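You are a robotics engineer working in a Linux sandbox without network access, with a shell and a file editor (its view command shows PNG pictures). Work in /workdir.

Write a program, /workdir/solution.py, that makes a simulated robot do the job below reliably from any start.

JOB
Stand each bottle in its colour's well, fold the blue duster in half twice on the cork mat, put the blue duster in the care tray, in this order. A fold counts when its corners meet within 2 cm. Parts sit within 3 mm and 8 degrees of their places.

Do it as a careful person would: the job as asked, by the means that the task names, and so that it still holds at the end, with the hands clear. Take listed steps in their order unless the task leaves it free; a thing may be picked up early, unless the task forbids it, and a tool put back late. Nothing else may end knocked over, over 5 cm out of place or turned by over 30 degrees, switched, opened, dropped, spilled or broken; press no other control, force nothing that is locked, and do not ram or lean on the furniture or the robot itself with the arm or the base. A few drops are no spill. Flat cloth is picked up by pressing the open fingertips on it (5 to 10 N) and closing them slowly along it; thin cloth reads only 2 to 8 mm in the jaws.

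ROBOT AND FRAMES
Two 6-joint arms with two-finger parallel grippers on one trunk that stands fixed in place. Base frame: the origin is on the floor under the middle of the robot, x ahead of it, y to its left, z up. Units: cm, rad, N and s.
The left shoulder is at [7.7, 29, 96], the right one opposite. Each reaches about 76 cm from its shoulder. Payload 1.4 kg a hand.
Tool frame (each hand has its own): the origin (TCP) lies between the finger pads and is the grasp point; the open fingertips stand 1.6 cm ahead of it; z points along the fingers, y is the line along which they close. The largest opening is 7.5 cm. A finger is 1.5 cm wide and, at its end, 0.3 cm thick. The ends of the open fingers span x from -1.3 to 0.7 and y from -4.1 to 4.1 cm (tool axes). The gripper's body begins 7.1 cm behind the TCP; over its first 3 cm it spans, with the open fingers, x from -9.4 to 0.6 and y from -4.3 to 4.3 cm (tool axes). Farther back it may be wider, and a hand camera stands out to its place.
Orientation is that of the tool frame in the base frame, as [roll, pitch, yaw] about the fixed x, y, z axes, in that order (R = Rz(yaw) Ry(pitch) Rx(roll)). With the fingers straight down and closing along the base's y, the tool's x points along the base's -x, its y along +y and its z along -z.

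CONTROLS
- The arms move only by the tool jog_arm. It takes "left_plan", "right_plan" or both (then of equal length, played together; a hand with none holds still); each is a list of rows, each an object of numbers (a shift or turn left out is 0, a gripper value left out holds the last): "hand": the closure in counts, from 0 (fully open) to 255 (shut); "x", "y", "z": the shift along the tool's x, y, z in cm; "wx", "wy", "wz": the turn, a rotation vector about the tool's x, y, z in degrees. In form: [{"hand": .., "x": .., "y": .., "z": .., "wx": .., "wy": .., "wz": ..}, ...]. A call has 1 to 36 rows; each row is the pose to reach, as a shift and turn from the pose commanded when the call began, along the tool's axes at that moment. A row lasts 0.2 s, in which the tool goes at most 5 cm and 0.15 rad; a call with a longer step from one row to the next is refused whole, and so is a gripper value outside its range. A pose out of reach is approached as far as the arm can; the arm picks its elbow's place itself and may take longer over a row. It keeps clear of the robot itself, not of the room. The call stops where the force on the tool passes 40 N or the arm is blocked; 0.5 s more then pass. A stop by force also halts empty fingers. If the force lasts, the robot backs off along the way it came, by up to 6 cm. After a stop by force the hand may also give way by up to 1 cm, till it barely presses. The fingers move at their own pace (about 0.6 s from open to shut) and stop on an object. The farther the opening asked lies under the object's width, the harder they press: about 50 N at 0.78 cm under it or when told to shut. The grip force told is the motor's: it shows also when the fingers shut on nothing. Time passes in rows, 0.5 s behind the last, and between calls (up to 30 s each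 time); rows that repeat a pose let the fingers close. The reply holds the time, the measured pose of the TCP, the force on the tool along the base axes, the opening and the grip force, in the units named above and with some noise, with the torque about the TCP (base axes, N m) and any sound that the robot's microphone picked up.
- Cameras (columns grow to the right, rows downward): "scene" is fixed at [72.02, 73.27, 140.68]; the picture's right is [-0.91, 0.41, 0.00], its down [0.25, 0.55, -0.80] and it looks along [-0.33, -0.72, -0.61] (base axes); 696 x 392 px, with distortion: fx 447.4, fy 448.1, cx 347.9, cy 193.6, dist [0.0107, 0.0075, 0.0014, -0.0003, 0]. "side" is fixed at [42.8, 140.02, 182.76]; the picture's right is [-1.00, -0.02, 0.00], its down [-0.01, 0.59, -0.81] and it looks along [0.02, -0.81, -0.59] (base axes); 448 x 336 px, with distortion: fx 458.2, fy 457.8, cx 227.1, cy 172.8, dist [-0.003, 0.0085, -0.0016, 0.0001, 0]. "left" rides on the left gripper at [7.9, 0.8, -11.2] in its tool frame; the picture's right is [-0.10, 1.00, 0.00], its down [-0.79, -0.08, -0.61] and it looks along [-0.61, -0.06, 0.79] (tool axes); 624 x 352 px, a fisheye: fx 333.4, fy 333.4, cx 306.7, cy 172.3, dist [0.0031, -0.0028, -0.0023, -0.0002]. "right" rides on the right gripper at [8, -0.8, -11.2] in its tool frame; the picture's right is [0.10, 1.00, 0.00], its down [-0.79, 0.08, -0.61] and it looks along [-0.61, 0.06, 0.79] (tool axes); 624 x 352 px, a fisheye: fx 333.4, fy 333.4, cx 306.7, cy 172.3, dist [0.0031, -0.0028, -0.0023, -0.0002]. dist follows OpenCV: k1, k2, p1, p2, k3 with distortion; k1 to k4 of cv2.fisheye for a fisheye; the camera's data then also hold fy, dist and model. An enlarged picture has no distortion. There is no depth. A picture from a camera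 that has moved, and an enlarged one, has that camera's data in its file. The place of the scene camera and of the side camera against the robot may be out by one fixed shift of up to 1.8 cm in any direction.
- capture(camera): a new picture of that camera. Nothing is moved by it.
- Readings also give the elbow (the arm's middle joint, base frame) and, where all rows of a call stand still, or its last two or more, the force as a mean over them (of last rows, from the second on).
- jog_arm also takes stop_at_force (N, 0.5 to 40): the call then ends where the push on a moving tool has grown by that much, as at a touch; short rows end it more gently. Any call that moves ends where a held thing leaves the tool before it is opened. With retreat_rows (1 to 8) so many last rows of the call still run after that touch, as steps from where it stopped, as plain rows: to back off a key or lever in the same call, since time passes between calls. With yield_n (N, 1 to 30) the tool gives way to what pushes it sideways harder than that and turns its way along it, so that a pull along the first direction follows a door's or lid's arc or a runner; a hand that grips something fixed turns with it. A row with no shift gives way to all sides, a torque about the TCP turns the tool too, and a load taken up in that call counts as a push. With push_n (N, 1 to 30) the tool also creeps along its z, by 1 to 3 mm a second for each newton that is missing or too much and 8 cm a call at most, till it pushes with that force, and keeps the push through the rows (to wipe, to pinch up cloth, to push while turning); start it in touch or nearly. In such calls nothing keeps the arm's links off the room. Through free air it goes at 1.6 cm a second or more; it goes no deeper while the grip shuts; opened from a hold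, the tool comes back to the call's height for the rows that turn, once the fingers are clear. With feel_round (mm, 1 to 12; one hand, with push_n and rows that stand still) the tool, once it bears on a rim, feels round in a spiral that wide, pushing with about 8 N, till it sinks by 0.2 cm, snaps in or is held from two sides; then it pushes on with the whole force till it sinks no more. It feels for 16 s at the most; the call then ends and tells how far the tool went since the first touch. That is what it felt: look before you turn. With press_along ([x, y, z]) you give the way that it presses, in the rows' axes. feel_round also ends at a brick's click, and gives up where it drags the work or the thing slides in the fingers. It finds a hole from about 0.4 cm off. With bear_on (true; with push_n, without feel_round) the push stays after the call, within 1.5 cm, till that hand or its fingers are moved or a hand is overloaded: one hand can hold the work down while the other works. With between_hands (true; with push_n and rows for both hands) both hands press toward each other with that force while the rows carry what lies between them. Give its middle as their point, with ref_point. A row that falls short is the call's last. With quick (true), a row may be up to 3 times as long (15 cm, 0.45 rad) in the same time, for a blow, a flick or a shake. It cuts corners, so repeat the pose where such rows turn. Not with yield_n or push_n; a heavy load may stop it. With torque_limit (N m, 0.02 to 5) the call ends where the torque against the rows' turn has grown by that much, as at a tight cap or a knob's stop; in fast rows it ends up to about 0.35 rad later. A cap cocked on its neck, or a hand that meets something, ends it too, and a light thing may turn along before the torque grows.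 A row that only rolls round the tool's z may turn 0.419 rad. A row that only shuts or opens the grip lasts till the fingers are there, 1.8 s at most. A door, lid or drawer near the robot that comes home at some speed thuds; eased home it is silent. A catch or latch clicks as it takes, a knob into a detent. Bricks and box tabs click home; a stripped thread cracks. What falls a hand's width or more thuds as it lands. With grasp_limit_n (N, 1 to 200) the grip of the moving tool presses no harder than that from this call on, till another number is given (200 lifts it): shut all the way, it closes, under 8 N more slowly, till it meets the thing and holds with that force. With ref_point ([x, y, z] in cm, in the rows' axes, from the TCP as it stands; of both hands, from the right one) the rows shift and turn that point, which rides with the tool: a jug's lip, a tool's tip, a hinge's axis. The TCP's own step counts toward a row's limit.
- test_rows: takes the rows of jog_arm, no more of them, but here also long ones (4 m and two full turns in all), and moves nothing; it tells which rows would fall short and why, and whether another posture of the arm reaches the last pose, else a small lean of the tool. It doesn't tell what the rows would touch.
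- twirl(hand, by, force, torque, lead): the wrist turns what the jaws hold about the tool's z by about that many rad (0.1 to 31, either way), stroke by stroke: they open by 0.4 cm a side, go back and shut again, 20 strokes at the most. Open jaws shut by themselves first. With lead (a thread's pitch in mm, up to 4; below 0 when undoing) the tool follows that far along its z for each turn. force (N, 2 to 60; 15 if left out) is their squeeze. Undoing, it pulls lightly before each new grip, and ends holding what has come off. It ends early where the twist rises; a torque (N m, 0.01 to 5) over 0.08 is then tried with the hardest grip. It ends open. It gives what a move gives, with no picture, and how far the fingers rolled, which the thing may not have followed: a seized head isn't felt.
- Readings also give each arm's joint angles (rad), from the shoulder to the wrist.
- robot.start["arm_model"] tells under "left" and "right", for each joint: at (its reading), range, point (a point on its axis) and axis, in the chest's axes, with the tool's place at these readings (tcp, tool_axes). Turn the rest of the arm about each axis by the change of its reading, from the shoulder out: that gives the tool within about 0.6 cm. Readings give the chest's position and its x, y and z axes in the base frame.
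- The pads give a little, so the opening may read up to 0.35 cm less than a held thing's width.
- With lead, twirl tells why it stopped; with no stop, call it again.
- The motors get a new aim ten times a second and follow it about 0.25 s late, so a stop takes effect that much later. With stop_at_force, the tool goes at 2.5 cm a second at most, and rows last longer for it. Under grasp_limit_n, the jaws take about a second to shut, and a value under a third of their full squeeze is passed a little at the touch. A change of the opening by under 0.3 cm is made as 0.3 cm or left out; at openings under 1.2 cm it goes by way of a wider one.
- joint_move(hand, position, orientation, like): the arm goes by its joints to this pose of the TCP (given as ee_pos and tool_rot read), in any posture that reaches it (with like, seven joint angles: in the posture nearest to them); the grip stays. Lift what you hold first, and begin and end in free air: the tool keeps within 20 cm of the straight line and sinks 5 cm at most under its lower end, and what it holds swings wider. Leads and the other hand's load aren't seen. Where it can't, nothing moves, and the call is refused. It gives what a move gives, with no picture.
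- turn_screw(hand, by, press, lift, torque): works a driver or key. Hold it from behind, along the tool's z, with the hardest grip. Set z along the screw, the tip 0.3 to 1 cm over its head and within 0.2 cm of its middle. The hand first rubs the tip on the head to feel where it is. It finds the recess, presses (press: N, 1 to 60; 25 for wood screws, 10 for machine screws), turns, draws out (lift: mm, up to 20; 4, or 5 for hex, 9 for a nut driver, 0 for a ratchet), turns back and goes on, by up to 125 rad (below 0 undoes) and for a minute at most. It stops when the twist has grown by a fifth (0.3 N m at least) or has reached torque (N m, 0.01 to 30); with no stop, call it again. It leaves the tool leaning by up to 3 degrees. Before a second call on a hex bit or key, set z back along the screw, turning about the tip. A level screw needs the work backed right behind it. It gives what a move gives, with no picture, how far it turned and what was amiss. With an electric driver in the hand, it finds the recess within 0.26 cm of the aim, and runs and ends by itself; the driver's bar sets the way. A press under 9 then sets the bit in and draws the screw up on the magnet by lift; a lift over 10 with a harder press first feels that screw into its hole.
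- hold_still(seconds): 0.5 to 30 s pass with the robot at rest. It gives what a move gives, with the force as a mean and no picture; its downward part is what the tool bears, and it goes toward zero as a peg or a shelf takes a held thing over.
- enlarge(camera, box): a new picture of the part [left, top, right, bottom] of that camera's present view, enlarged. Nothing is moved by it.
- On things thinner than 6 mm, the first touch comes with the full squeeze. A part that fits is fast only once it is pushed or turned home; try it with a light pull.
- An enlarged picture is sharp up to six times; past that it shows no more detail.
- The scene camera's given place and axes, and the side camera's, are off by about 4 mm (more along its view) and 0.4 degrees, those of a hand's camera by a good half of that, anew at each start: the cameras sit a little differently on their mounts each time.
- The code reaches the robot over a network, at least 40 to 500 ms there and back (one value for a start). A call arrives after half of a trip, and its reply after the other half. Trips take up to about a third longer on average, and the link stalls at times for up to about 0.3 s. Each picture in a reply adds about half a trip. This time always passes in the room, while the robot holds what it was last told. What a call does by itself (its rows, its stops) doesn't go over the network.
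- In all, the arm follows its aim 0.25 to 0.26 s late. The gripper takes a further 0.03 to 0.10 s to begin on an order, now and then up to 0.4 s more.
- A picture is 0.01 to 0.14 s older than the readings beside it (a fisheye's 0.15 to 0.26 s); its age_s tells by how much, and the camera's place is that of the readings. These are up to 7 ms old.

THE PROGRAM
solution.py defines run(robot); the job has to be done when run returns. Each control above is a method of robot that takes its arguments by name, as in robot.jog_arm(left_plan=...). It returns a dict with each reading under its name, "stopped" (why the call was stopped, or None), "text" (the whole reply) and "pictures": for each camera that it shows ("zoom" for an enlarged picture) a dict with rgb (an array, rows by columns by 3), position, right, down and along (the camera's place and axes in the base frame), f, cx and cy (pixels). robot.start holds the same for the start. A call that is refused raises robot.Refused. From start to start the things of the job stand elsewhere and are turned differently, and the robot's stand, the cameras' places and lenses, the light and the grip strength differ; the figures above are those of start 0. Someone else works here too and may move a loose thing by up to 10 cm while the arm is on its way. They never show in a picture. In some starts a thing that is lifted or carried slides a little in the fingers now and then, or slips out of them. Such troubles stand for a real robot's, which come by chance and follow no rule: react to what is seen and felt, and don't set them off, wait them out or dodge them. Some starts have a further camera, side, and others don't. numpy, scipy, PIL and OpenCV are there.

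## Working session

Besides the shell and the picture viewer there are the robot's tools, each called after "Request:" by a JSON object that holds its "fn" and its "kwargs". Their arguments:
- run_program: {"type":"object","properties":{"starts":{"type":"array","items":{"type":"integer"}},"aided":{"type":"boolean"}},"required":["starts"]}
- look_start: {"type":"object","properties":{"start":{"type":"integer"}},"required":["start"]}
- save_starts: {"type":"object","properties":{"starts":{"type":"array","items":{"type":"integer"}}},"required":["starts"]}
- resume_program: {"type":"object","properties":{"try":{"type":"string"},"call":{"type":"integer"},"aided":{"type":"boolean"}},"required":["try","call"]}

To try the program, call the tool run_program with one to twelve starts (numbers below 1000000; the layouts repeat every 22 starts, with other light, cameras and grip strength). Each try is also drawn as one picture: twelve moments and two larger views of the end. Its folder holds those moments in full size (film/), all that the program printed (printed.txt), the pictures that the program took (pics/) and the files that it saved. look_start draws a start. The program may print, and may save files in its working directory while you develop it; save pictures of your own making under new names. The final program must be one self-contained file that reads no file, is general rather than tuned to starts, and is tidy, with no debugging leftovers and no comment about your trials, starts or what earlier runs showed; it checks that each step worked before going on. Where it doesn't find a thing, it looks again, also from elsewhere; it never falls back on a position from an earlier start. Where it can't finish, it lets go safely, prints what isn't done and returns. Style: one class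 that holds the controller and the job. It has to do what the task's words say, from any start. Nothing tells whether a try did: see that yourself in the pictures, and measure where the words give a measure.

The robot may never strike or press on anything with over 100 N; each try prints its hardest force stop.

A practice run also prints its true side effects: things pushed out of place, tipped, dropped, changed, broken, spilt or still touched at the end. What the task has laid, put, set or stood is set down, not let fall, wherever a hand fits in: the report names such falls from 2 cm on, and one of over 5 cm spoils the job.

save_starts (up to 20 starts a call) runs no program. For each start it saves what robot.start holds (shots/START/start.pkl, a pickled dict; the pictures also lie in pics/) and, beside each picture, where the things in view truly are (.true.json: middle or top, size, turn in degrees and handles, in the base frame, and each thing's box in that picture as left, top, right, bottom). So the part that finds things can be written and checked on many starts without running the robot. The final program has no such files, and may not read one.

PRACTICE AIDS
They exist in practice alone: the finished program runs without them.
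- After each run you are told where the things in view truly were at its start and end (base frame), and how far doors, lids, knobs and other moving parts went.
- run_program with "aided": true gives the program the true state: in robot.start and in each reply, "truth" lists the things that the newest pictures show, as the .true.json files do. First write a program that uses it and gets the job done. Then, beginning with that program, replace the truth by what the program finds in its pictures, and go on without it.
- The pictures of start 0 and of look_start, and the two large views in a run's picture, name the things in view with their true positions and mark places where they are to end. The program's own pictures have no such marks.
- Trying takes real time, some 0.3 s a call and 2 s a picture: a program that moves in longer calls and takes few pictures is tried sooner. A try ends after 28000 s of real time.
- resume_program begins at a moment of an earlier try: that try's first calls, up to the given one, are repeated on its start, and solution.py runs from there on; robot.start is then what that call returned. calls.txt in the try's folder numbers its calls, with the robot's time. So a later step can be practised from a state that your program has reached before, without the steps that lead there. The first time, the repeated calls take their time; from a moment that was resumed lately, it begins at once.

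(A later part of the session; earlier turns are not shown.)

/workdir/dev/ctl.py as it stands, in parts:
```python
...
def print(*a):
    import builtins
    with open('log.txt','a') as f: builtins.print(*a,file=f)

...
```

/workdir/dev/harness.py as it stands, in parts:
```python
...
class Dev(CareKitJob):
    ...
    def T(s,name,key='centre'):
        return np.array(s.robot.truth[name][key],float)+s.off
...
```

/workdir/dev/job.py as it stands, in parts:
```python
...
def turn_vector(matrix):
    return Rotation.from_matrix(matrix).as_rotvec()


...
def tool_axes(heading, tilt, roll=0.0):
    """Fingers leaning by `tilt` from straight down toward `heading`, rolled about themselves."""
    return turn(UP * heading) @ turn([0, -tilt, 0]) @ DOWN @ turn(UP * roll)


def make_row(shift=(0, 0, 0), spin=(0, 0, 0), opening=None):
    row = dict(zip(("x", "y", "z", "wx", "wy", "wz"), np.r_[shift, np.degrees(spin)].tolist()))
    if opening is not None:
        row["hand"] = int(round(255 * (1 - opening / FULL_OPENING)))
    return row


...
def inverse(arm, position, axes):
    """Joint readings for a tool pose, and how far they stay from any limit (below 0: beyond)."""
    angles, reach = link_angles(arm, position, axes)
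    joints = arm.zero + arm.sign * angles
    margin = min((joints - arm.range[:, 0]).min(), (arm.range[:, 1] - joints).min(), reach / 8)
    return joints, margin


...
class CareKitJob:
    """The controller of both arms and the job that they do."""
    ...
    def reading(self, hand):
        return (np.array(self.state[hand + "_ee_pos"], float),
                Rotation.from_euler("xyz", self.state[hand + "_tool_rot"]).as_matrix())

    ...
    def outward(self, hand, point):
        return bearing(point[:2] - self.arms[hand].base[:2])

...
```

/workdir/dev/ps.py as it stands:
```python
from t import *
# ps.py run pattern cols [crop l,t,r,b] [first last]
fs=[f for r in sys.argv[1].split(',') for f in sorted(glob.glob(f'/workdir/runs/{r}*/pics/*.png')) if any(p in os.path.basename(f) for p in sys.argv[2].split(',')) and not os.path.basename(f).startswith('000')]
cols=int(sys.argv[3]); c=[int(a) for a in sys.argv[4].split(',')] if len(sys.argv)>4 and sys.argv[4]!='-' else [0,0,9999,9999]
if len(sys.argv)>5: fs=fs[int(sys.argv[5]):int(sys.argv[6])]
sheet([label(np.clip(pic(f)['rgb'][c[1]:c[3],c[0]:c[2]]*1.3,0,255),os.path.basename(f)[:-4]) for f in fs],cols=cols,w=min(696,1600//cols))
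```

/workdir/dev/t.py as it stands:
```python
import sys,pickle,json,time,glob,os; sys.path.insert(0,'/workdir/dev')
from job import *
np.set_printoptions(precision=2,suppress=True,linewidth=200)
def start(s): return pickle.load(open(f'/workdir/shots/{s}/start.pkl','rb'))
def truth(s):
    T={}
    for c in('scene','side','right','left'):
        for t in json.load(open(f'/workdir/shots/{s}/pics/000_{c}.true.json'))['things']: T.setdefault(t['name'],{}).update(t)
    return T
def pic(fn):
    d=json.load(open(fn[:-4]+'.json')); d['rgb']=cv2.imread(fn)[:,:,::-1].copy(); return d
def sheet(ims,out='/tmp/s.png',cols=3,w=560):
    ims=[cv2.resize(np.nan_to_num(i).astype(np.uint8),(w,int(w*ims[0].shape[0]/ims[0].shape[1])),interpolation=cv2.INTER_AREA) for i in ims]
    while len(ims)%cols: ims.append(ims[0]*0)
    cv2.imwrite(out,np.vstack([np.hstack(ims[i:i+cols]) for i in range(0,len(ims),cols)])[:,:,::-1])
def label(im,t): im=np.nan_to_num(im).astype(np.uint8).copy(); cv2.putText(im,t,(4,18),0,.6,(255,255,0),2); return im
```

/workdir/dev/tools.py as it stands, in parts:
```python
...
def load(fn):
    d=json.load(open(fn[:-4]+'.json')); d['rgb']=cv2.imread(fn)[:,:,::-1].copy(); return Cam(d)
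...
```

```bash
cd /workdir; cut -c1-210 runs/016_start15/log.txt | head -40
```

```text
  #1 t3.5 jog_arm n=8  l [32.19, 7.49, 91.23] F[-0.4, -1.0, 0.9] w7.5 | r [39.13, -13.24, 94.91] F[1.9, 1.4, 0.5] w7.5
  #2 capture left
  #3 capture right
  #4 t6.8 jog_arm n=6  l [27.42, 25.59, 96.68] F[0.2, -0.1, 0.5] w7.5 | r [28.07, -24.73, 96.94] F[1.5, 1.0, 0.8] w7.5
  #5 capture left
  #6 capture right
  #7 capture scene
  #8 capture side
plans {red: (1.50, 0.45), yellow: (1.46, 0.35), green: (1.50, 0.45)}
  #9 t12.1 jog_arm n=4  r [23.61, -21.88, 91.01] F[0.5, -0.2, 0.9] w6.0
  #10 capture right
  #11 t14.1 jog_arm n=5  r [23.63, -21.84, 90.92] F[-0.1, -0.9, -0.7] w6.0
  #12 t15.0 jog_arm n=3  r [23.63, -21.84, 90.92] F[0.7, -1.3, 1.1] w6.0
  #13 t15.8 jog_arm n=3  r [23.5, -21.82, 90.61] F[0.2, -0.6, -0.2] w6.0
  #14 t16.7 jog_arm n=3  r [23.52, -21.86, 90.61] F[-0.5, -0.3, 1.0] w6.0
  #15 t17.5 jog_arm n=3  r [23.52, -21.86, 90.61] F[0.3, -0.4, -0.1] w6.0
  #16 t20.2 jog_arm n=1 {'grasp_limit_n': 40} r [23.52, -21.84, 90.6] F[0.9, 0.7, 0.7] w0.0
  #17 t21.4 jog_arm n=1  r [23.52, -21.82, 90.6] F[-0.7, 0.6, 0.2] w5.45
  #18 t22.7 jog_arm n=3  r [21.47, -22.99, 98.66] F[-1.2, 0.1, -0.9] w5.45
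  #19 capture scene
  #20 capture side
plans {red: (1.50, 0.45), yellow: (1.46, 0.35), green: (1.50, 0.45)}
  #21 t26.0 jog_arm n=4  r [21.8, -21.73, 94.28] F[0.5, 0.4, -0.4] w5.95
  #22 capture right
  #23 t27.9 jog_arm n=6  r [21.79, -21.73, 94.28] F[0.5, 0.2, 0.2] w5.95
  #24 t28.7 jog_arm n=4  r [21.79, -21.73, 94.28] F[-0.5, 0.3, 0.0] w5.95
  #25 t29.6 jog_arm n=4  r [21.79, -21.73, 94.28] F[0.3, 0.1, 0.2] w5.95
  #26 t30.4 jog_arm n=4  r [21.79, -21.73, 94.27] F[0.2, -0.6, 0.4] w5.95
  #27 t31.3 jog_arm n=4  r [21.79, -21.73, 94.27] F[-0.8, 0.2, -0.8] w5.95
  #28 t33.9 jog_arm n=1 {'grasp_limit_n': 40} r [21.71, -21.71, 94.23] F[0.7, 0.3, 0.0] w0.0
  #29 t35.2 jog_arm n=1  r [21.7, -21.68, 94.23] F[0.1, -0.1, 0.2] w5.53
  #30 t36.4 jog_arm n=3  r [18.95, -23.2, 101.77] F[0.3, -0.2, -1.6] w5.53
  #31 capture scene
  #32 capture side
plans {red: (1.50, 0.45), yellow: (1.46, 0.35), green: (1.50, 0.45)}
  #33 t39.9 jog_arm n=4  r [21.26, -21.61, 95.33] F[0.7, 0.1, 0.7] w6.02
  #34 capture right
  #35 t42.0 jog_arm n=7  r [21.26, -21.61, 95.33] F[0.2, 0.0, 0.2] w6.02
  #36 t42.8 jog_arm n=4  r [21.26, -21.61, 95.32] F[0.2, 0.0, 0.6] w6.02
  #37 t43.7 jog_arm n=4  r [21.26, -21.62, 95.32] F[-0.7, -0.1, 0.2] w6.02
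```

View /workdir/runs/016_start1/film.png

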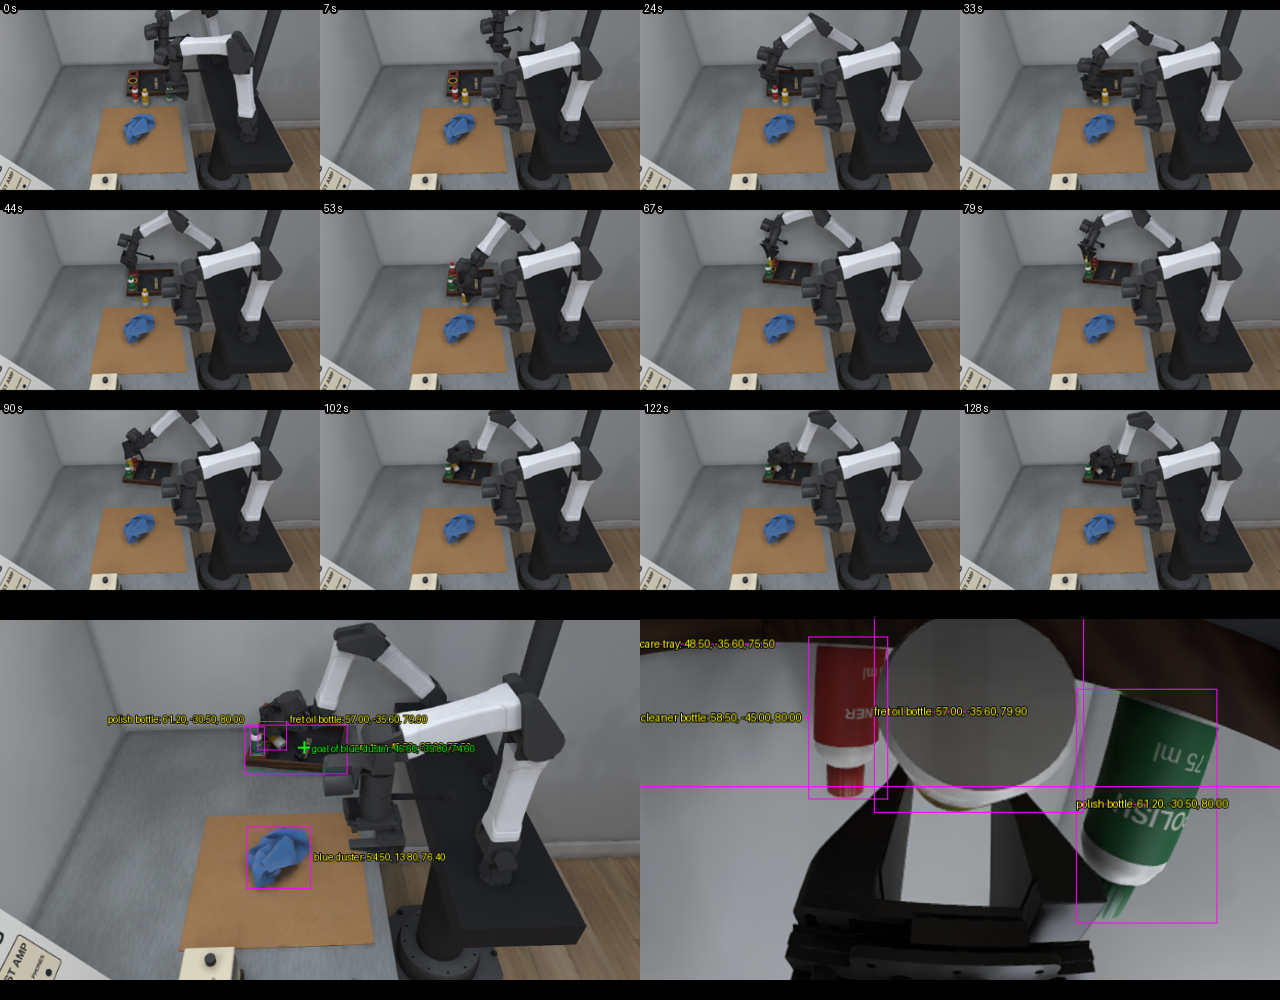

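```bash
cd /workdir/dev; ls ../runs/016_start1/pics | tr '\n' ' '; python ps.py 016_start1/ scene,right,side 3 - 10 19; cp /tmp/s.png /tmp/a.png; python - <<'E'
import pickle
c=pickle.load(open('/workdir/runs/016_start15/calls.pkl','rb'))
for i in (9,11,12): print(c[i][2]['text'][:1500],'\n')
E
```

```text
000_left.json 000_left.png 000_right.json 000_right.png 000_scene.json 000_scene.png 000_side.json 000_side.png 002_left.json 002_left.png 003_right.json 003_right.png 006_left.json 006_left.png 007_right.json 007_right.png 008_scene.json 008_scene.png 009_side.json 009_side.png 011_right.json 011_right.png 018_right.json 018_right.png 026_right.json 026_right.png 027_scene.json 027_scene.png 028_side.json 028_side.png 030_right.json 030_right.png 037_right.json 037_right.png 045_right.json 045_right.png 046_scene.json 046_scene.png 047_side.json 047_side.png 049_right.json 049_right.png 057_right.json 057_right.png 058_scene.json 058_scene.png 059_side.json 059_side.png 074_right.json 074_right.png 089_right.json 089_right.png 101_right.json 101_right.png 110_right.json 110_right.png t: 12.1
left_ee_pos: [27.4, 25.56, 96.68]
left_tool_rot: [3.116, 0.061, 3.0]
left_contact_force: [-0.5, -0.6, 0.0]
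left_ft_torque: [-0.02, -0.01, 0.01]
left_gripper_width: 7.5
left_grasp_force: 0.0
left_joint angles: [0.213, -0.089, 0.0, 1.955, 1.218, 1.6, 0.072]
left_elbow: [5.61, 30.1, 122.3]
right_ee_pos: [23.61, -21.88, 91.01]
right_tool_rot: [3.138, 0.321, -2.717]
right_contact_force: [0.5, -0.2, 0.9]
right_ft_torque: [-0.01, 0.03, -0.02]
right_gripper_width: 6.0
right_grasp_force: 0.1
right_joint angles: [0.429, -0.419, 0.0, 2.426, 0.813, 1.569, 0.005]
right_elbow: [-1.92, -33.61, 120.11]
right hand out of reach, approached as far as the arm can: row 3 (row 3: the arm would meet the robot's body; short by 0.6 cm and 0.035 rad)
right joints allow a turn about the tool's z of: [2.269, -2.269]
chest position: [-0.01, -0.01, 96.01]
chest axes: [[1.0, 0.0, 0.0], [0.0, 1.0, 0.0], [0.0, 0.0, 1.0]] 

t: 14.1
left_ee_pos: [27.4, 25.57, 96.68]
left_tool_rot: [3.116, 0.061, 3.0]
left_contact_force: [0.7, -0.9, 0.4]
left_ft_torque: [-0.01, 0.02, -0.01]
left_gripper_width: 7.5
left_grasp_force: 0.1
left_joint angles: [0.213, -0.091, 0.0, 1.955, 1.218, 1.6, 0.072]
left_elbow: [5.61, 30.1, 122.3]
right_ee_pos: [23.63, -21.84, 90.92]
right_tool_rot: [3.138, 0.321, -2.716]
right_contact_force: [-0.1, -0.9, -0.7]
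right_ft_torque: [0.02, -0.02, 0.0]
right_gripper_width: 6.0
right_grasp_force: 0.1
right_joint angles: [0.431, -0.419, 0.0, 2.429, 0.808, 1.569, 0.005]
right_elbow: [-1.92, -33.61, 120.11]
right hand out of reach, approached as far as the arm can: row 1 (row 1: the arm would meet the robot's body; short by 2.0 cm and 0.035 rad)
right joints allow a turn about the tool's z of: [2.269, -2.269]
chest position: [-0.01, -0.01, 96.01]
chest axes: [[1.0, 0.0, 0.0], [0.0, 1.0, 0.0], [0.0, 0.0, 1.0]] 

t: 15.0
left_ee_pos: [27.4, 25.57, 96.68]
left_tool_rot: [3.116, 0.061, 3.0]
left_contact_force: [-0.8, -0.5, 0.6]
left_ft_torque: [0.02, 0.01, 0.04]
left_gripper_width: 7.5
left_grasp_force: 0.2
left_joint angles: [0.213, -0.091, 0.0, 1.955, 1.218, 1.6, 0.072]
left_elbow: [5.61, 30.1, 122.3]
right_ee_pos: [23.63, -21.84, 90.92]
right_tool_rot: [3.138, 0.321, -2.716]
right_contact_force: [0.7, -1.3, 1.1]
right_ft_torque: [0.01, -0.02, 0.01]
right_gripper_width: 6.0
right_grasp_force: 0.0
right_joint angles: [0.431, -0.419, 0.0, 2.429, 0.808, 1.569, 0.005]
right_elbow: [-1.92, -33.61, 120.11]
right hand out of reach, approached as far as the arm can: row 1 (row 1: the arm would meet the robot's body; short by 3.8 cm and 0.052 rad)
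right joints allow a turn about the tool's z of: [2.269, -2.269]
chest position: [-0.01, -0.01, 96.01]
chest axes: [[1.0, 0.0, 0.0], [0.0, 1.0, 0.0], [0.0, 0.0, 1.0]] 
Traceback (most recent call last):
  File "/workdir/dev/ps.py", line 6, in <module>
    sheet([label(np.clip(pic(f)['rgb'][c[1]:c[3],c[0]:c[2]]*1.3,0,255),os.path.basename(f)[:-4]) for f in fs],cols=cols,w=min(696,1600//cols))
    ~~~~~^^^^^^^^^^^^^^^^^^^^^^^^^^^^^^^^^^^^^^^^^^^^^^^^^^^^^^^^^^^^^^^^^^^^^^^^^^^^^^^^^^^^^^^^^^^^^^^^^^^^^^^^^^^^^^^^^^^^^^^^^^^^^^^^^^^^^
  File "/workdir/dev/t.py", line 15, in sheet
    cv2.imwrite(out,np.vstack([np.hstack(ims[i:i+cols]) for i in range(0,len(ims),cols)])[:,:,::-1])
                    ~~~~~~~~~^^^^^^^^^^^^^^^^^^^^^^^^^^^^^^^^^^^^^^^^^^^^^^^^^^^^^^^^^^^^
ValueError: need at least one array to concatenate
```

View /tmp/a.png

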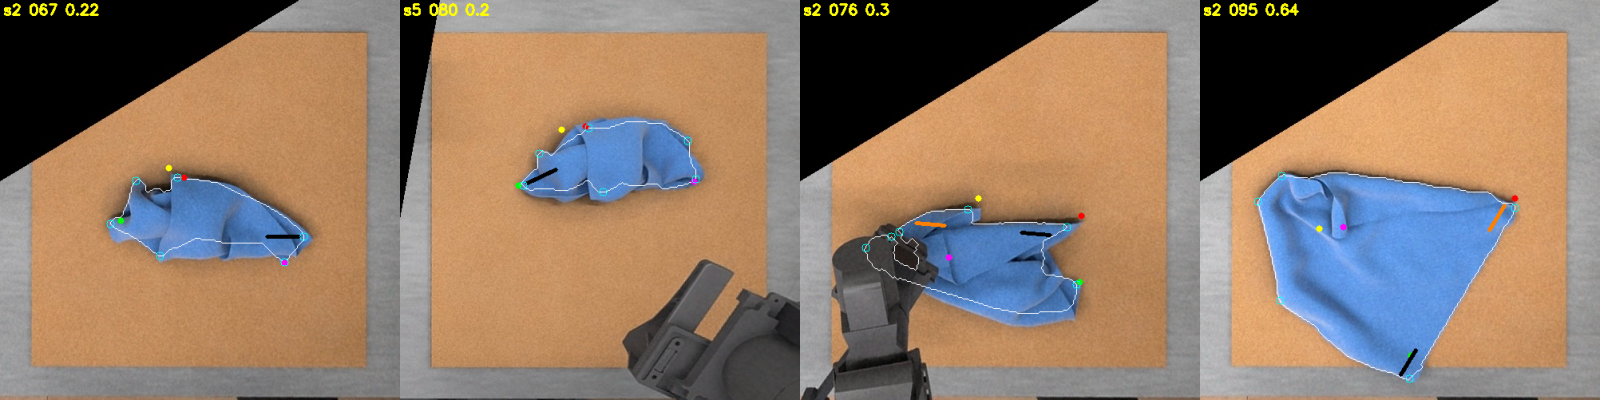

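```bash
cd /workdir/dev; python - <<'E'
from t import *
r='/workdir/runs/016_start1/pics/'
sheet([label(np.clip(pic(r+f+'.png')['rgb']*1.3,0,255),f) for f in('046_scene','049_right','057_right','058_scene','074_right','089_right')],cols=3,w=530)
E
```

```text
(no output)
```

View /tmp/s.png

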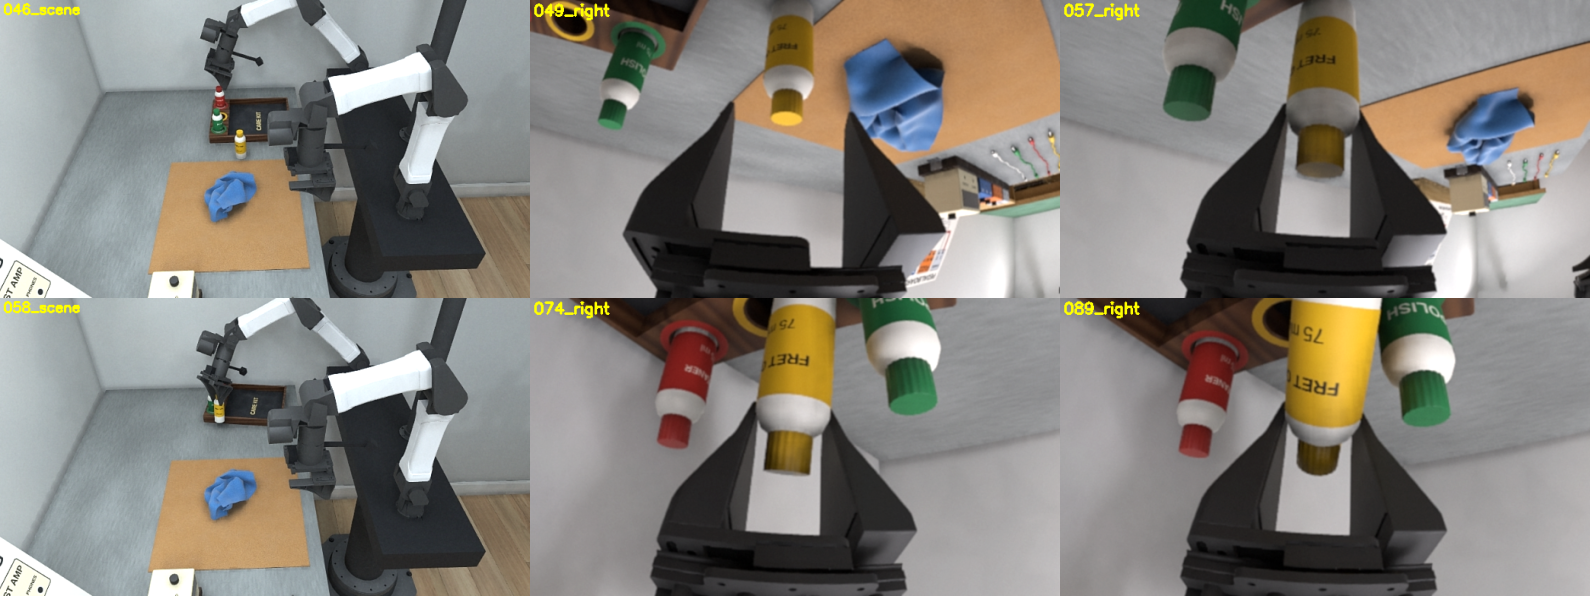

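```bash
cd /workdir/dev; python maps.py 016_start3,016_start4,016_start7 6; cp /tmp/s.png /tmp/a.png;  python maps.py 016_start8,016_start10,016_start19 6; cp /tmp/s.png /tmp/b.png; for s in 3 4 7 8 10 19; do echo == $s; grep -E "^(MAP|PINCH|HUNG|seen|TRUE)" ../runs/016_start$s/log.txt | cut -c1-40 | grep -v TRUE | tr '\n' ';' | sed 's/MAP/\nMAP/g'; echo; done
```

```text
== 3

MAP 62 area 190.44 hidden 0.00;seen left [0.8 0. ] 0.64 0.61;PINCH True left w0.31;
MAP 78 area 236.80 hidden 0.00;seen right [ 0.6 -0.2] 0.93 0.83;seen left [0.8 0. ] 0.80 0.64;PINCH True right w0.25 left w0.42;HUNG left w0.4 corner1 d2.0 right w0.25 ;
MAP 97 area 328.44 hidden 0.32;seen left [0. 0.] 0.99 0.99;PINCH True left w0.22;
MAP 113 area 321.64 hidden 0.00;seen right [ 0.2 -0.2] 0.97 0.94;seen left [0.4 0.6] 0.94 0.85;PINCH True right w0.2 left w0.23;HUNG left w0.23 corner2 d1.3 right w0.2 ;
MAP 132 area 600.44 hidden 0.00;seen right [0.2 0. ] 0.99 0.98;seen left [0.2 0.2] 0.99 0.98;PINCH True right w0.2 left w0.14;HUNG left w0.14 corner1 d1.7 right w0.2 ;
MAP 151 area 803.60 hidden 0.00;seen left [-0.2  0. ] 0.99 0.97;seen right [ 0.4 -0.6] 0.97 0.90;PINCH True left w0.25 right w0.2;HUNG left w0.25 corner3 d1.2 right w0.2 ;
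== 4

MAP 66 area 146.80 hidden 0.00;seen left [0.8 0.4] 0.73 0.66;PINCH True left w0.53;
MAP 82 area 263.80 hidden 0.00;seen right [ 0.  -0.2] 1.00 0.99;seen left [1. 0.] 0.86 0.69;PINCH True right w0.26 left w0.31;HUNG left w0.31 corner1 d1.4 right w0.26;
MAP 101 area 396.68 hidden 0.00;seen left [0. 0.] 0.99 0.99;seen right [1.  0.4] 0.88 0.73;PINCH True left w0.19 right w0.29;HUNG left w0.19 corner3 d1.6 right w0.26;
MAP 121 area 531.36 hidden 0.00;seen right [-0.2  0. ] 0.99 0.99;seen left [ 0.2 -0.4] 0.97 0.96;PINCH True right w0.19 left w0.19;HUNG left w0.19 corner3 d2.2 right w0.19;
MAP 141 area 566.68 hidden 0.00;seen right [0. 0.] 0.98 0.98;seen left [0.2 0.4] 0.96 0.93;PINCH True right w0.24 left w0.26;HUNG left w0.26 corner2 d3.3 right w0.24;
MAP 160 area 592.68 hidden 0.00;seen right [0.2 0. ] 0.98 0.96;seen left [0.  0.4] 0.97 0.93;PINCH True right w0.24 left w0.24;HUNG left w0.24 corner3 d1.8 right w0.22;
== 7

MAP 64 area 179.88 hidden 0.00;seen left [0.4 0.4] 0.71 0.66;PINCH True left w0.3;
MAP 80 area 333.84 hidden 0.00;seen right [0.  0.2] 0.98 0.97;seen left [0.8 1. ] 0.95 0.86;PINCH True right w0.23 left w0.27;HUNG left w0.27 corner0 d3.2 right w0.23;
MAP 99 area 301.48 hidden 0.00;seen left [-1.2 -1.2] -0.12 -0.44;PINCH False left w3.61 right w3.61;
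MAP 105 area 307.60 hidden 0.00;seen left [0.4 0.2] 0.95 0.83;seen right [ 0.2 -0.4] 0.98 0.97;PINCH True left w0.23 right w0.19;HUNG left w0.23 corner1 d4.3 right w0.19;
MAP 125 area 234.64 hidden 0.00;seen left [-0.8  0.6] 0.88 0.79;PINCH True left w0.23;
MAP 141 area 241.28 hidden 0.16;seen right [1.  0.4] 0.89 0.70;seen left [0.6 1. ] 0.81 0.65;PINCH True right w0.15 left w0.38;HUNG left w0.38 corner2 d2.2 right w0.15;
== 8

MAP 62 area 160.44 hidden 0.00;seen left [1.  0.8] 0.95 0.66;PINCH True left w0.24;
MAP 78 area 271.36 hidden 0.00;seen right [0.8 0.8] 0.97 0.85;seen left [1.2 0.6] 0.94 0.80;PINCH True right w0.28 left w0.32;HUNG left w0.32 corner3 d5.3 right w0.28;
MAP 97 area 419.32 hidden 0.00;seen left [0.  0.2] 0.96 0.94;PINCH True left w0.2;
MAP 113 area 293.16 hidden 0.24;seen right [0.2 0.2] 0.96 0.93;seen left [0.2 0. ] 0.97 0.94;PINCH True right w0.2 left w0.2;HUNG left w0.2 corner2 d1.6 right w0.2 c;
MAP 132 area 393.00 hidden 0.00;seen right [0.2 0.2] 0.99 0.95;seen left [0.4 0.2] 0.95 0.90;PINCH True right w0.2 left w0.32;HUNG left w0.32 corner2 d1.3 right w0.2 ;
MAP 151 area 651.20 hidden 0.00;seen right [0.2 0.2] 0.96 0.92;seen left [0. 0.] 0.99 0.99;PINCH True right w0.28 left w0.24;HUNG left w0.24 corner3 d4.9 right w0.24;
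== 10

MAP 82 area 128.36 hidden 0.00;seen left [0.  0.2] 0.57 0.55;PINCH True left w0.4;
MAP 98 area 200.00 hidden 0.00;seen right [-0.8  0.4] 0.97 0.86;seen left [0.6 0.2] 0.87 0.76;PINCH True right w0.26 left w0.23;HUNG left w0.21 corner1 d3.6 right w0.24;
MAP 117 area 426.84 hidden 0.00;seen left [0. 0.] 0.99 0.99;seen right [0.4 0.2] 0.90 0.84;PINCH True left w0.2 right w0.27;HUNG left w0.16 corner0 d0.6 right w0.27;
MAP 137 area 309.16 hidden 0.00;seen left [0.2 0.6] 0.92 0.85;seen right [0.  0.6] 0.96 0.92;PINCH False left w3.45 right w3.49;
MAP 153 area 320.16 hidden 0.00;seen left [0.  0.6] 0.96 0.90;seen right [-0.2  0.8] 0.97 0.88;PINCH True left w0.26 right w0.15;HUNG left w0.26 corner0 d1.6 right w0.15;
MAP 172 area 518.68 hidden 0.00;seen left [0.  0.2] 0.98 0.96;seen right [ 0.  -0.2] 0.99 0.97;PINCH False left w3.49 right w3.52;
== 19

MAP 66 area 135.08 hidden 0.00;seen left [0.4 0.4] 0.87 0.81;PINCH True left w0.24;
MAP 82 area 250.56 hidden 0.00;seen right [-1.   0.8] 0.91 0.74;seen left [0.8 0.8] 0.89 0.79;PINCH False right w3.53 left w3.5;
MAP 98 area 251.00 hidden 0.00;seen right [0.2 0.2] 0.97 0.96;seen left [-0.2  0.8] 0.90 0.80;PINCH True right w0.28 left w0.24;HUNG left w0.24 corner3 d1.9 right w0.28;
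MAP 117 area 320.52 hidden 0.00;seen left [-0.2 -0.2] 0.99 0.97;PINCH False left w3.5;
MAP 131 area 321.00 hidden 0.00;seen left [-0.2 -0.2] 0.98 0.95;PINCH True left w0.17;
MAP 147 area 272.64 hidden 0.00;seen right [0.4 0. ] 0.94 0.90;seen left [0.6 0.6] 0.90 0.78;PINCH True right w0.21 left w0.42;HUNG left w0.42 corner0 d3.5 right w0.21;
```

View /tmp/a.png

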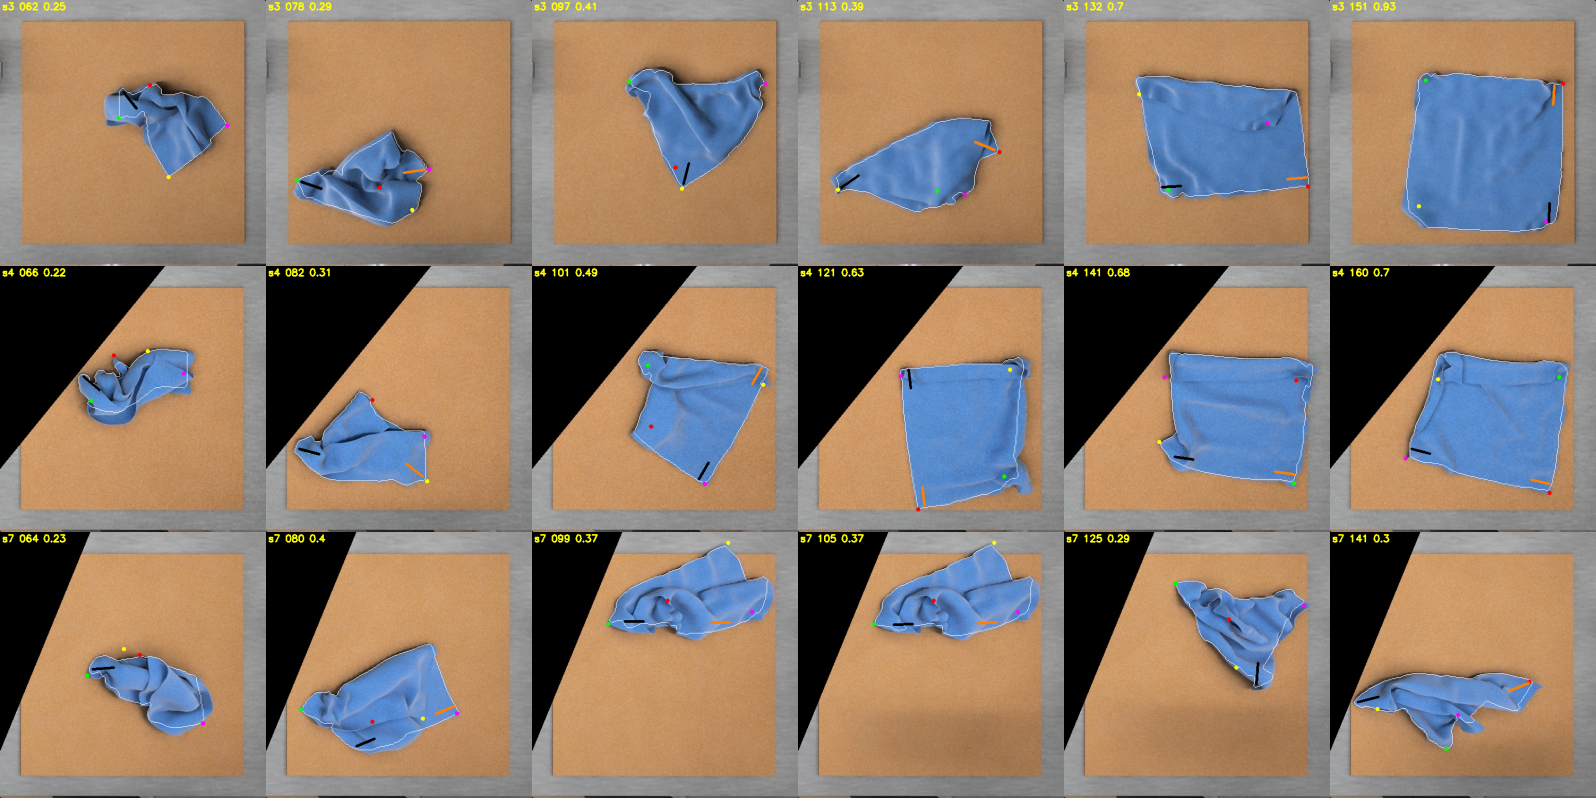

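View /tmp/b.png

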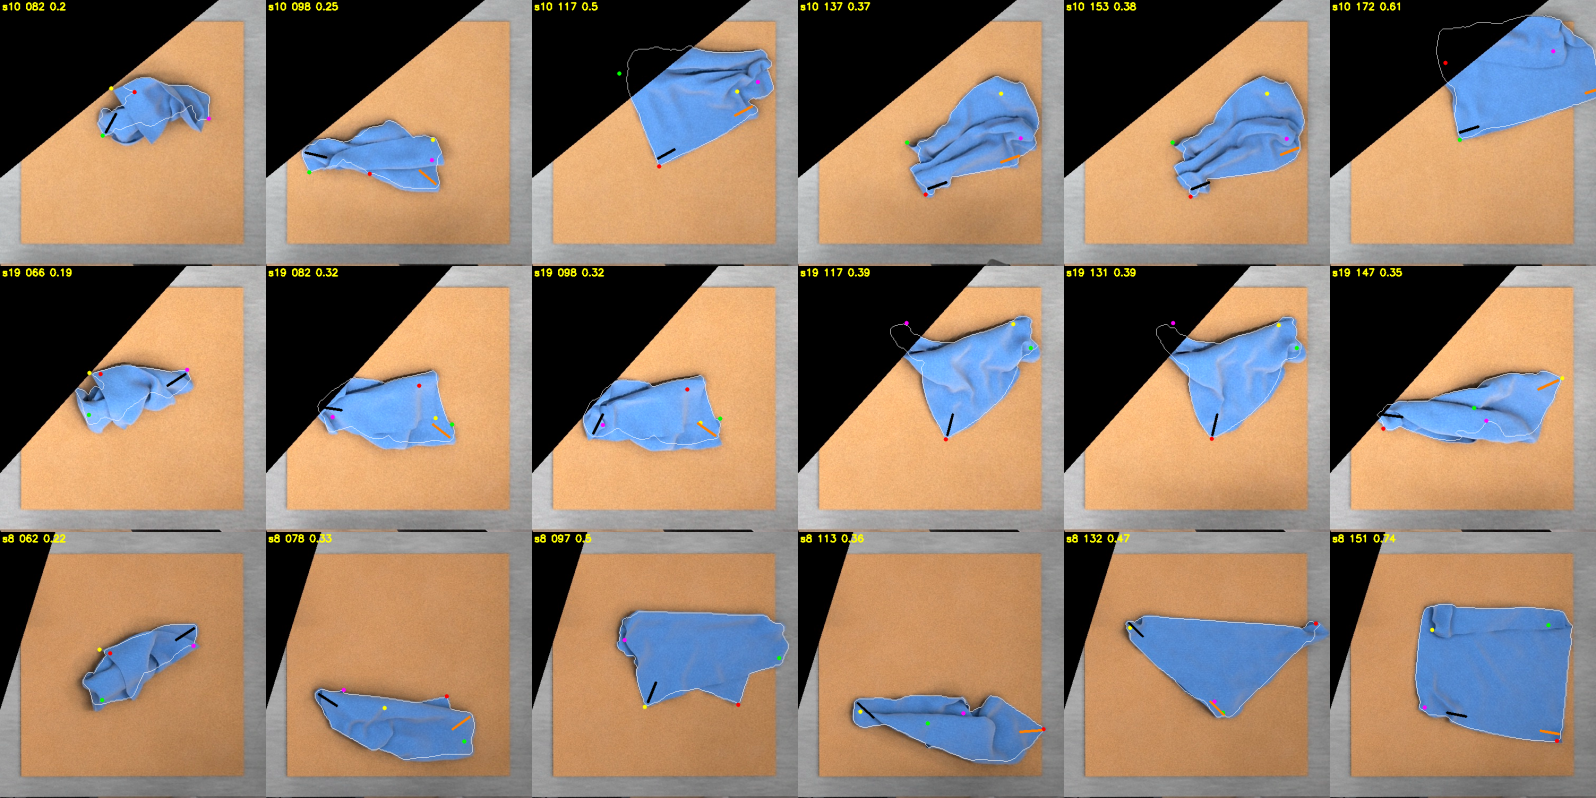

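```bash
cd /workdir; cat > solution.py <<'E'
import sys; sys.path.insert(0,'/workdir/dev')
from harness import *
def run(robot):
    j=CareKitJob(robot); out=[]
    p0,a0=j.reading('left')
    for y in (-5,10,20,30,40):
      for z in (76,81,90,100,110):
        for tilt,head in ((0,0),(.35,0),(.7,0),(0.1,None)):
            poses=[]
            for x in [36]+list(range(34,7,-1)):
                p=np.array([x,y,z],float); poses.append((p,tool_axes(j.outward('left',p) if head is None else head,tilt)))
            rows=[make_row(a0.T@(p-p0),turn_vector(a0.T@a)) for p,a in poses]
            try: t=robot.test_rows(left_plan=rows)['text']
            except robot.Refused as e: t='REF '+str(e)
            out.append((y,z,tilt,head,poses,t))
    pickle.dump((j.arms,out),open('probe.pkl','wb'))
E
```

```text
(no output)
```

Request:
{"fn": "run_program", "kwargs": {"starts": [0]}}

```text
start 0: the program ran to its end; ended at 40 s after 100 calls; force stops 0; side effects: none; picture: runs/017_start0/film.png
truly, at the start (base frame, cm): polish bottle middle [60.3, -3.1, 79.4], turned 21.0 degrees; fret oil bottle middle [45.8, -1.0, 79.4], turned -101.0 degrees; cleaner bottle middle [34.6, -4.4, 79.4], turned -170.0 degrees; blue duster middle [57.3, 24.2, 76.6], its own corners [[60.4, 27.3, 74.4], [51.8, 30.9, 74.4], [59.2, 29.1, 75.8], [55.2, 12.4, 74.4]], 18% lying open; cork mat top [53.0, 22.5, 74.3], turned -90.0 degrees; care tray top [44.0, -20.0, 74.6], turned -90.0 degrees; care tray middle [47.0, -20.0, 75.5], turned -90.0 degrees
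truly, at the end (base frame, cm): polish bottle middle [60.3, -3.1, 79.4], turned 21.0 degrees; fret oil bottle middle [45.8, -1.0, 79.4], turned -101.0 degrees; cleaner bottle middle [34.6, -4.4, 79.4], turned -170.0 degrees; blue duster middle [57.3, 24.2, 76.6], its own corners [[60.4, 27.3, 74.4], [51.8, 30.9, 74.4], [59.2, 29.1, 75.8], [55.2, 12.4, 74.4]], 18% lying open; cork mat top [53.0, 22.5, 74.3], turned -90.0 degrees; care tray top [44.0, -20.0, 74.6], turned -90.0 degrees; care tray middle [47.0, -20.0, 75.5], turned -90.0 degrees
```

```bash
cd /workdir/dev; python - <<'E'
from t import *
arms,out=pickle.load(open(glob.glob('/workdir/runs/017*/probe.pkl')[0],'rb'))
for o in out[40:44]: print(o[:4],o[5][:700],'\n')
E
```

```text
(20, 76, 0, 0) left hand would fall short: row 18, 19, 20, 21, 22, 23, 24, 25, 26, 27, 28 (row 18: the arm would meet the robot's body; short by 1.0 cm and 0.0 rad; no clear posture reaches the last pose from here) 

(20, 76, 0.35, 0) left hand would fall short: row 7, 8, 9, 10, 11, 12, 13, 14, 15, 16, 17, 18, 19, 20, 21, 22, 23, 24, 25, 26, 27, 28 (row 7: the arm would meet the robot's body; short by 1.2 cm and 0.0 rad; no clear posture reaches the last pose from here) 

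(20, 76, 0.7, 0) left hand would fall short: row 5, 6, 7, 8, 9, 10, 11, 12, 13, 14, 15, 16, 17, 18, 19, 20, 21, 22, 23, 24, 25, 26, 27, 28 (row 5: the arm would meet the robot's body; short by 1.0 cm and 0.0 rad; no clear posture reaches the last pose from here) 

(20, 76, 0.1, None) left hand would fall short: row 12, 13, 14, 15, 16, 17, 18, 19, 20, 21, 22, 23, 24, 25, 26, 27, 28 (row 12: the arm would meet the robot's body; short by 1.4 cm and 0.035 rad; no clear posture reaches the last pose from here) 
```

```bash
cd /workdir/dev; python - <<'E'
from t import *
import re
arms,out=pickle.load(open(glob.glob('/workdir/runs/017*/probe.pkl')[0],'rb'))
for y,z,tilt,head,poses,t in out:
    m=re.search(r'\(row (\d+): ([^;]*);',t)
    if not m: print(y,z,tilt,head,'ok'); continue
    i=int(m.group(1))-1; p,a=poses[i]
    cam=p+a@[8.2,0,-11.7]
    if 'body' in m.group(2): print(y,z,tilt,head,'x',p[0],'cam',cam.round(1),'wrist',(p+a@[-4.4,0,-17]).round(1))
    else: print(y,z,tilt,head,'x',p[0],m.group(2)[:30], round(inverse(arms['left'],p,a)[1],2))
E
```

```text
-5 76 0 0 x 36.0 the arm would meet the other a 0.54
-5 76 0.35 0 x 36.0 the arm would meet the other a 0.98
-5 76 0.7 0 x 36.0 the arm would meet the other a 0.96
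-5 76 0.1 None x 36.0 the arm would meet the other a 0.67
-5 81 0 0 x 36.0 the arm would meet the other a 0.41
-5 81 0.35 0 x 36.0 the arm would meet the other a 0.83
-5 81 0.7 0 x 36.0 the arm would meet the other a 0.96
-5 81 0.1 None x 36.0 the arm would meet the other a 0.54
-5 90 0 0 x 36.0 the arm would meet the other a 0.06
-5 90 0.35 0 x 36.0 the arm would meet the other a 0.53
-5 90 0.7 0 x 36.0 the arm would meet the other a 0.92
-5 90 0.1 None x 36.0 the arm would meet the other a 0.21
-5 100 0 0 x 36.0 the arm would meet the other a -0.4
-5 100 0.35 0 x 36.0 the arm would meet the other a 0.07
-5 100 0.7 0 x 36.0 the arm would meet the other a 0.53
-5 100 0.1 None x 36.0 the arm would meet the other a -0.31
-5 110 0 0 x 36.0 joint 4 at its end (1 is at th -1.11
-5 110 0.35 0 x 36.0 joint 4 at its end (1 is at th -0.6
-5 110 0.7 0 x 36.0 the arm would meet the other a -0.09
-5 110 0.1 None x 36.0 joint 4 at its end (1 is at th -1.04
10 76 0 0 x 16.0 cam [ 7.8 10.  87.7] wrist [20.4 10.  93. ]
10 76 0.35 0 x 29.0 cam [17.3 10.  84.2] wrist [27.3 10.  93.5]
10 76 0.7 0 x 31.0 cam [17.2 10.  79.7] wrist [23.4 10.  91.8]
10 76 0.1 None x 22.0 cam [16.2 17.3 86.8] wrist [23.7  7.9 93.4]
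10 81 0 0 x 16.0 cam [ 7.8 10.  92.7] wrist [20.4 10.  98. ]
10 81 0.35 0 x 18.0 cam [ 6.3 10.  89.2] wrist [16.3 10.  98.5]
10 81 0.7 0 x 31.0 cam [17.2 10.  84.7] wrist [23.4 10.  96.8]
10 81 0.1 None x 21.0 cam [15.4 17.5 91.8] wrist [22.6  7.9 98.4]
10 90 0 0 ok
10 90 0.35 0 ok
10 90 0.7 0 x 9.0 cam [-4.8 10.  93.7] wrist [  1.4  10.  105.8]
10 90 0.1 None ok
10 100 0 0 ok
10 100 0.35 0 ok
10 100 0.7 0 x 9.0 joint 4 at its end (1 is at th -0.01
10 100 0.1 None ok
10 110 0 0 x 36.0 joint 4 at its end (1 is at th -0.58
10 110 0.35 0 x 36.0 joint 4 at its end (1 is at th -0.07
10 110 0.7 0 x 19.0 joint 4 at its end (1 is at th -0.02
10 110 0.1 None x 36.0 joint 4 at its end (1 is at th -0.51
20 76 0 0 x 18.0 cam [ 9.8 20.  87.7] wrist [22.4 20.  93. ]
20 76 0.35 0 x 29.0 cam [17.3 20.  84.2] wrist [27.3 20.  93.5]
20 76 0.7 0 x 31.0 cam [17.2 20.  79.7] wrist [23.4 20.  91.8]
20 76 0.1 None x 24.0 cam [15.8 24.5 86.8] wrist [26.3 18.7 93.4]
20 81 0 0 x 16.0 cam [ 7.8 20.  92.7] wrist [20.4 20.  98. ]
20 81 0.35 0 x 21.0 cam [ 9.3 20.  89.2] wrist [19.3 20.  98.5]
20 81 0.7 0 x 31.0 cam [17.2 20.  84.7] wrist [23.4 20.  96.8]
20 81 0.1 None x 20.0 cam [12.4 25.4 91.8] wrist [22.2 18.4 98.4]
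20 90 0 0 x 11.0 cam [  2.8  20.  101.7] wrist [ 15.4  20.  107. ]
20 90 0.35 0 x 14.0 cam [ 2.3 20.  98.2] wrist [ 12.3  20.  107.5]
20 90 0.7 0 x 15.0 cam [ 1.2 20.  93.7] wrist [  7.4  20.  105.8]
20 90 0.1 None x 19.0 cam [ 11.6  25.7 100.8] wrist [ 21.1  18.4 107.4]
20 100 0 0 x 10.0 joint 4 at its end (1 is at th -0.01
20 100 0.35 0 x 10.0 joint 4 at its end (1 is at th -0.02
20 100 0.7 0 x 13.0 joint 4 at its end (1 is at th -0.07
20 100 0.1 None ok
20 110 0 0 x 36.0 joint 4 at its end (1 is at th -0.47
20 110 0.35 0 x 24.0 joint 4 at its end (1 is at th -0.02
20 110 0.7 0 x 18.0 joint 4 at its end (1 is at th -0.06
20 110 0.1 None x 36.0 joint 4 at its end (1 is at th -0.29
30 76 0 0 x 20.0 cam [11.8 30.  87.7] wrist [24.4 30.  93. ]
30 76 0.35 0 x 29.0 cam [17.3 30.  84.2] wrist [27.3 30.  93.5]
30 76 0.7 0 x 31.0 cam [17.2 30.  79.7] wrist [23.4 30.  91.8]
30 76 0.1 None x 26.0 cam [16.7 30.  86.8] wrist [28.7 30.  93.4]
30 81 0 0 x 22.0 cam [13.8 30.  92.7] wrist [26.4 30.  98. ]
30 81 0.35 0 x 23.0 cam [11.3 30.  89.2] wrist [21.3 30.  98.5]
30 81 0.7 0 x 31.0 cam [17.2 30.  84.7] wrist [23.4 30.  96.8]
30 81 0.1 None x 22.0 cam [12.7 30.  91.8] wrist [24.7 30.  98.4]
30 90 0 0 x 21.0 cam [ 12.8  30.  101.7] wrist [ 25.4  30.  107. ]
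30 90 0.35 0 x 25.0 cam [13.3 30.  98.2] wrist [ 23.3  30.  107.5]
30 90 0.7 0 x 27.0 cam [13.2 30.  93.7] wrist [ 19.4  30.  105.8]
30 90 0.1 None x 22.0 cam [ 12.7  30.  100.8] wrist [ 24.7  30.  107.4]
30 100 0 0 x 15.0 joint 4 at its end (1 is at th -0.0
30 100 0.35 0 x 11.0 joint 4 at its end (1 is at th -0.02
30 100 0.7 0 x 20.0 cam [  6.2  30.  103.7] wrist [ 12.4  30.  115.8]
30 100 0.1 None x 13.0 joint 4 at its end (1 is at th -0.02
30 110 0 0 x 36.0 joint 4 at its end (1 is at th -0.4
30 110 0.35 0 x 24.0 joint 4 at its end (1 is at th -0.01
30 110 0.7 0 x 14.0 joint 4 at its end (1 is at th -0.01
30 110 0.1 None x 36.0 joint 4 at its end (1 is at th -0.25
40 76 0 0 x 17.0 cam [ 8.8 40.  87.7] wrist [21.4 40.  93. ]
40 76 0.35 0 x 29.0 cam [17.3 40.  84.2] wrist [27.3 40.  93.5]
40 76 0.7 0 x 31.0 cam [17.2 40.  79.7] wrist [23.4 40.  91.8]
40 76 0.1 None x 25.0 cam [16.7 35.7 86.8] wrist [27.4 41.2 93.4]
40 81 0 0 x 16.0 cam [ 7.8 40.  92.7] wrist [20.4 40.  98. ]
40 81 0.35 0 x 18.0 cam [ 6.3 40.  89.2] wrist [16.3 40.  98.5]
40 81 0.7 0 x 31.0 cam [17.2 40.  84.7] wrist [23.4 40.  96.8]
40 81 0.1 None x 19.0 cam [11.6 34.3 91.8] wrist [21.1 41.6 98.4]
40 90 0 0 x 12.0 cam [  3.8  40.  101.7] wrist [ 16.4  40.  107. ]
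40 90 0.35 0 x 14.0 cam [ 2.3 40.  98.2] wrist [ 12.3  40.  107.5]
40 90 0.7 0 x 15.0 cam [ 1.2 40.  93.7] wrist [  7.4  40.  105.8]
40 90 0.1 None x 18.0 cam [ 10.8  34.  100.8] wrist [ 20.1  41.7 107.4]
40 100 0 0 x 10.0 joint 4 at its end (1 is at th -0.01
40 100 0.35 0 x 10.0 joint 4 at its end (1 is at th -0.02
40 100 0.7 0 x 13.0 joint 4 at its end (1 is at th -0.07
40 100 0.1 None ok
40 110 0 0 x 36.0 joint 4 at its end (1 is at th -0.47
40 110 0.35 0 x 25.0 joint 4 at its end (1 is at th -0.01
40 110 0.7 0 x 18.0 joint 4 at its end (1 is at th -0.06
40 110 0.1 None x 36.0 joint 4 at its end (1 is at th -0.29
```

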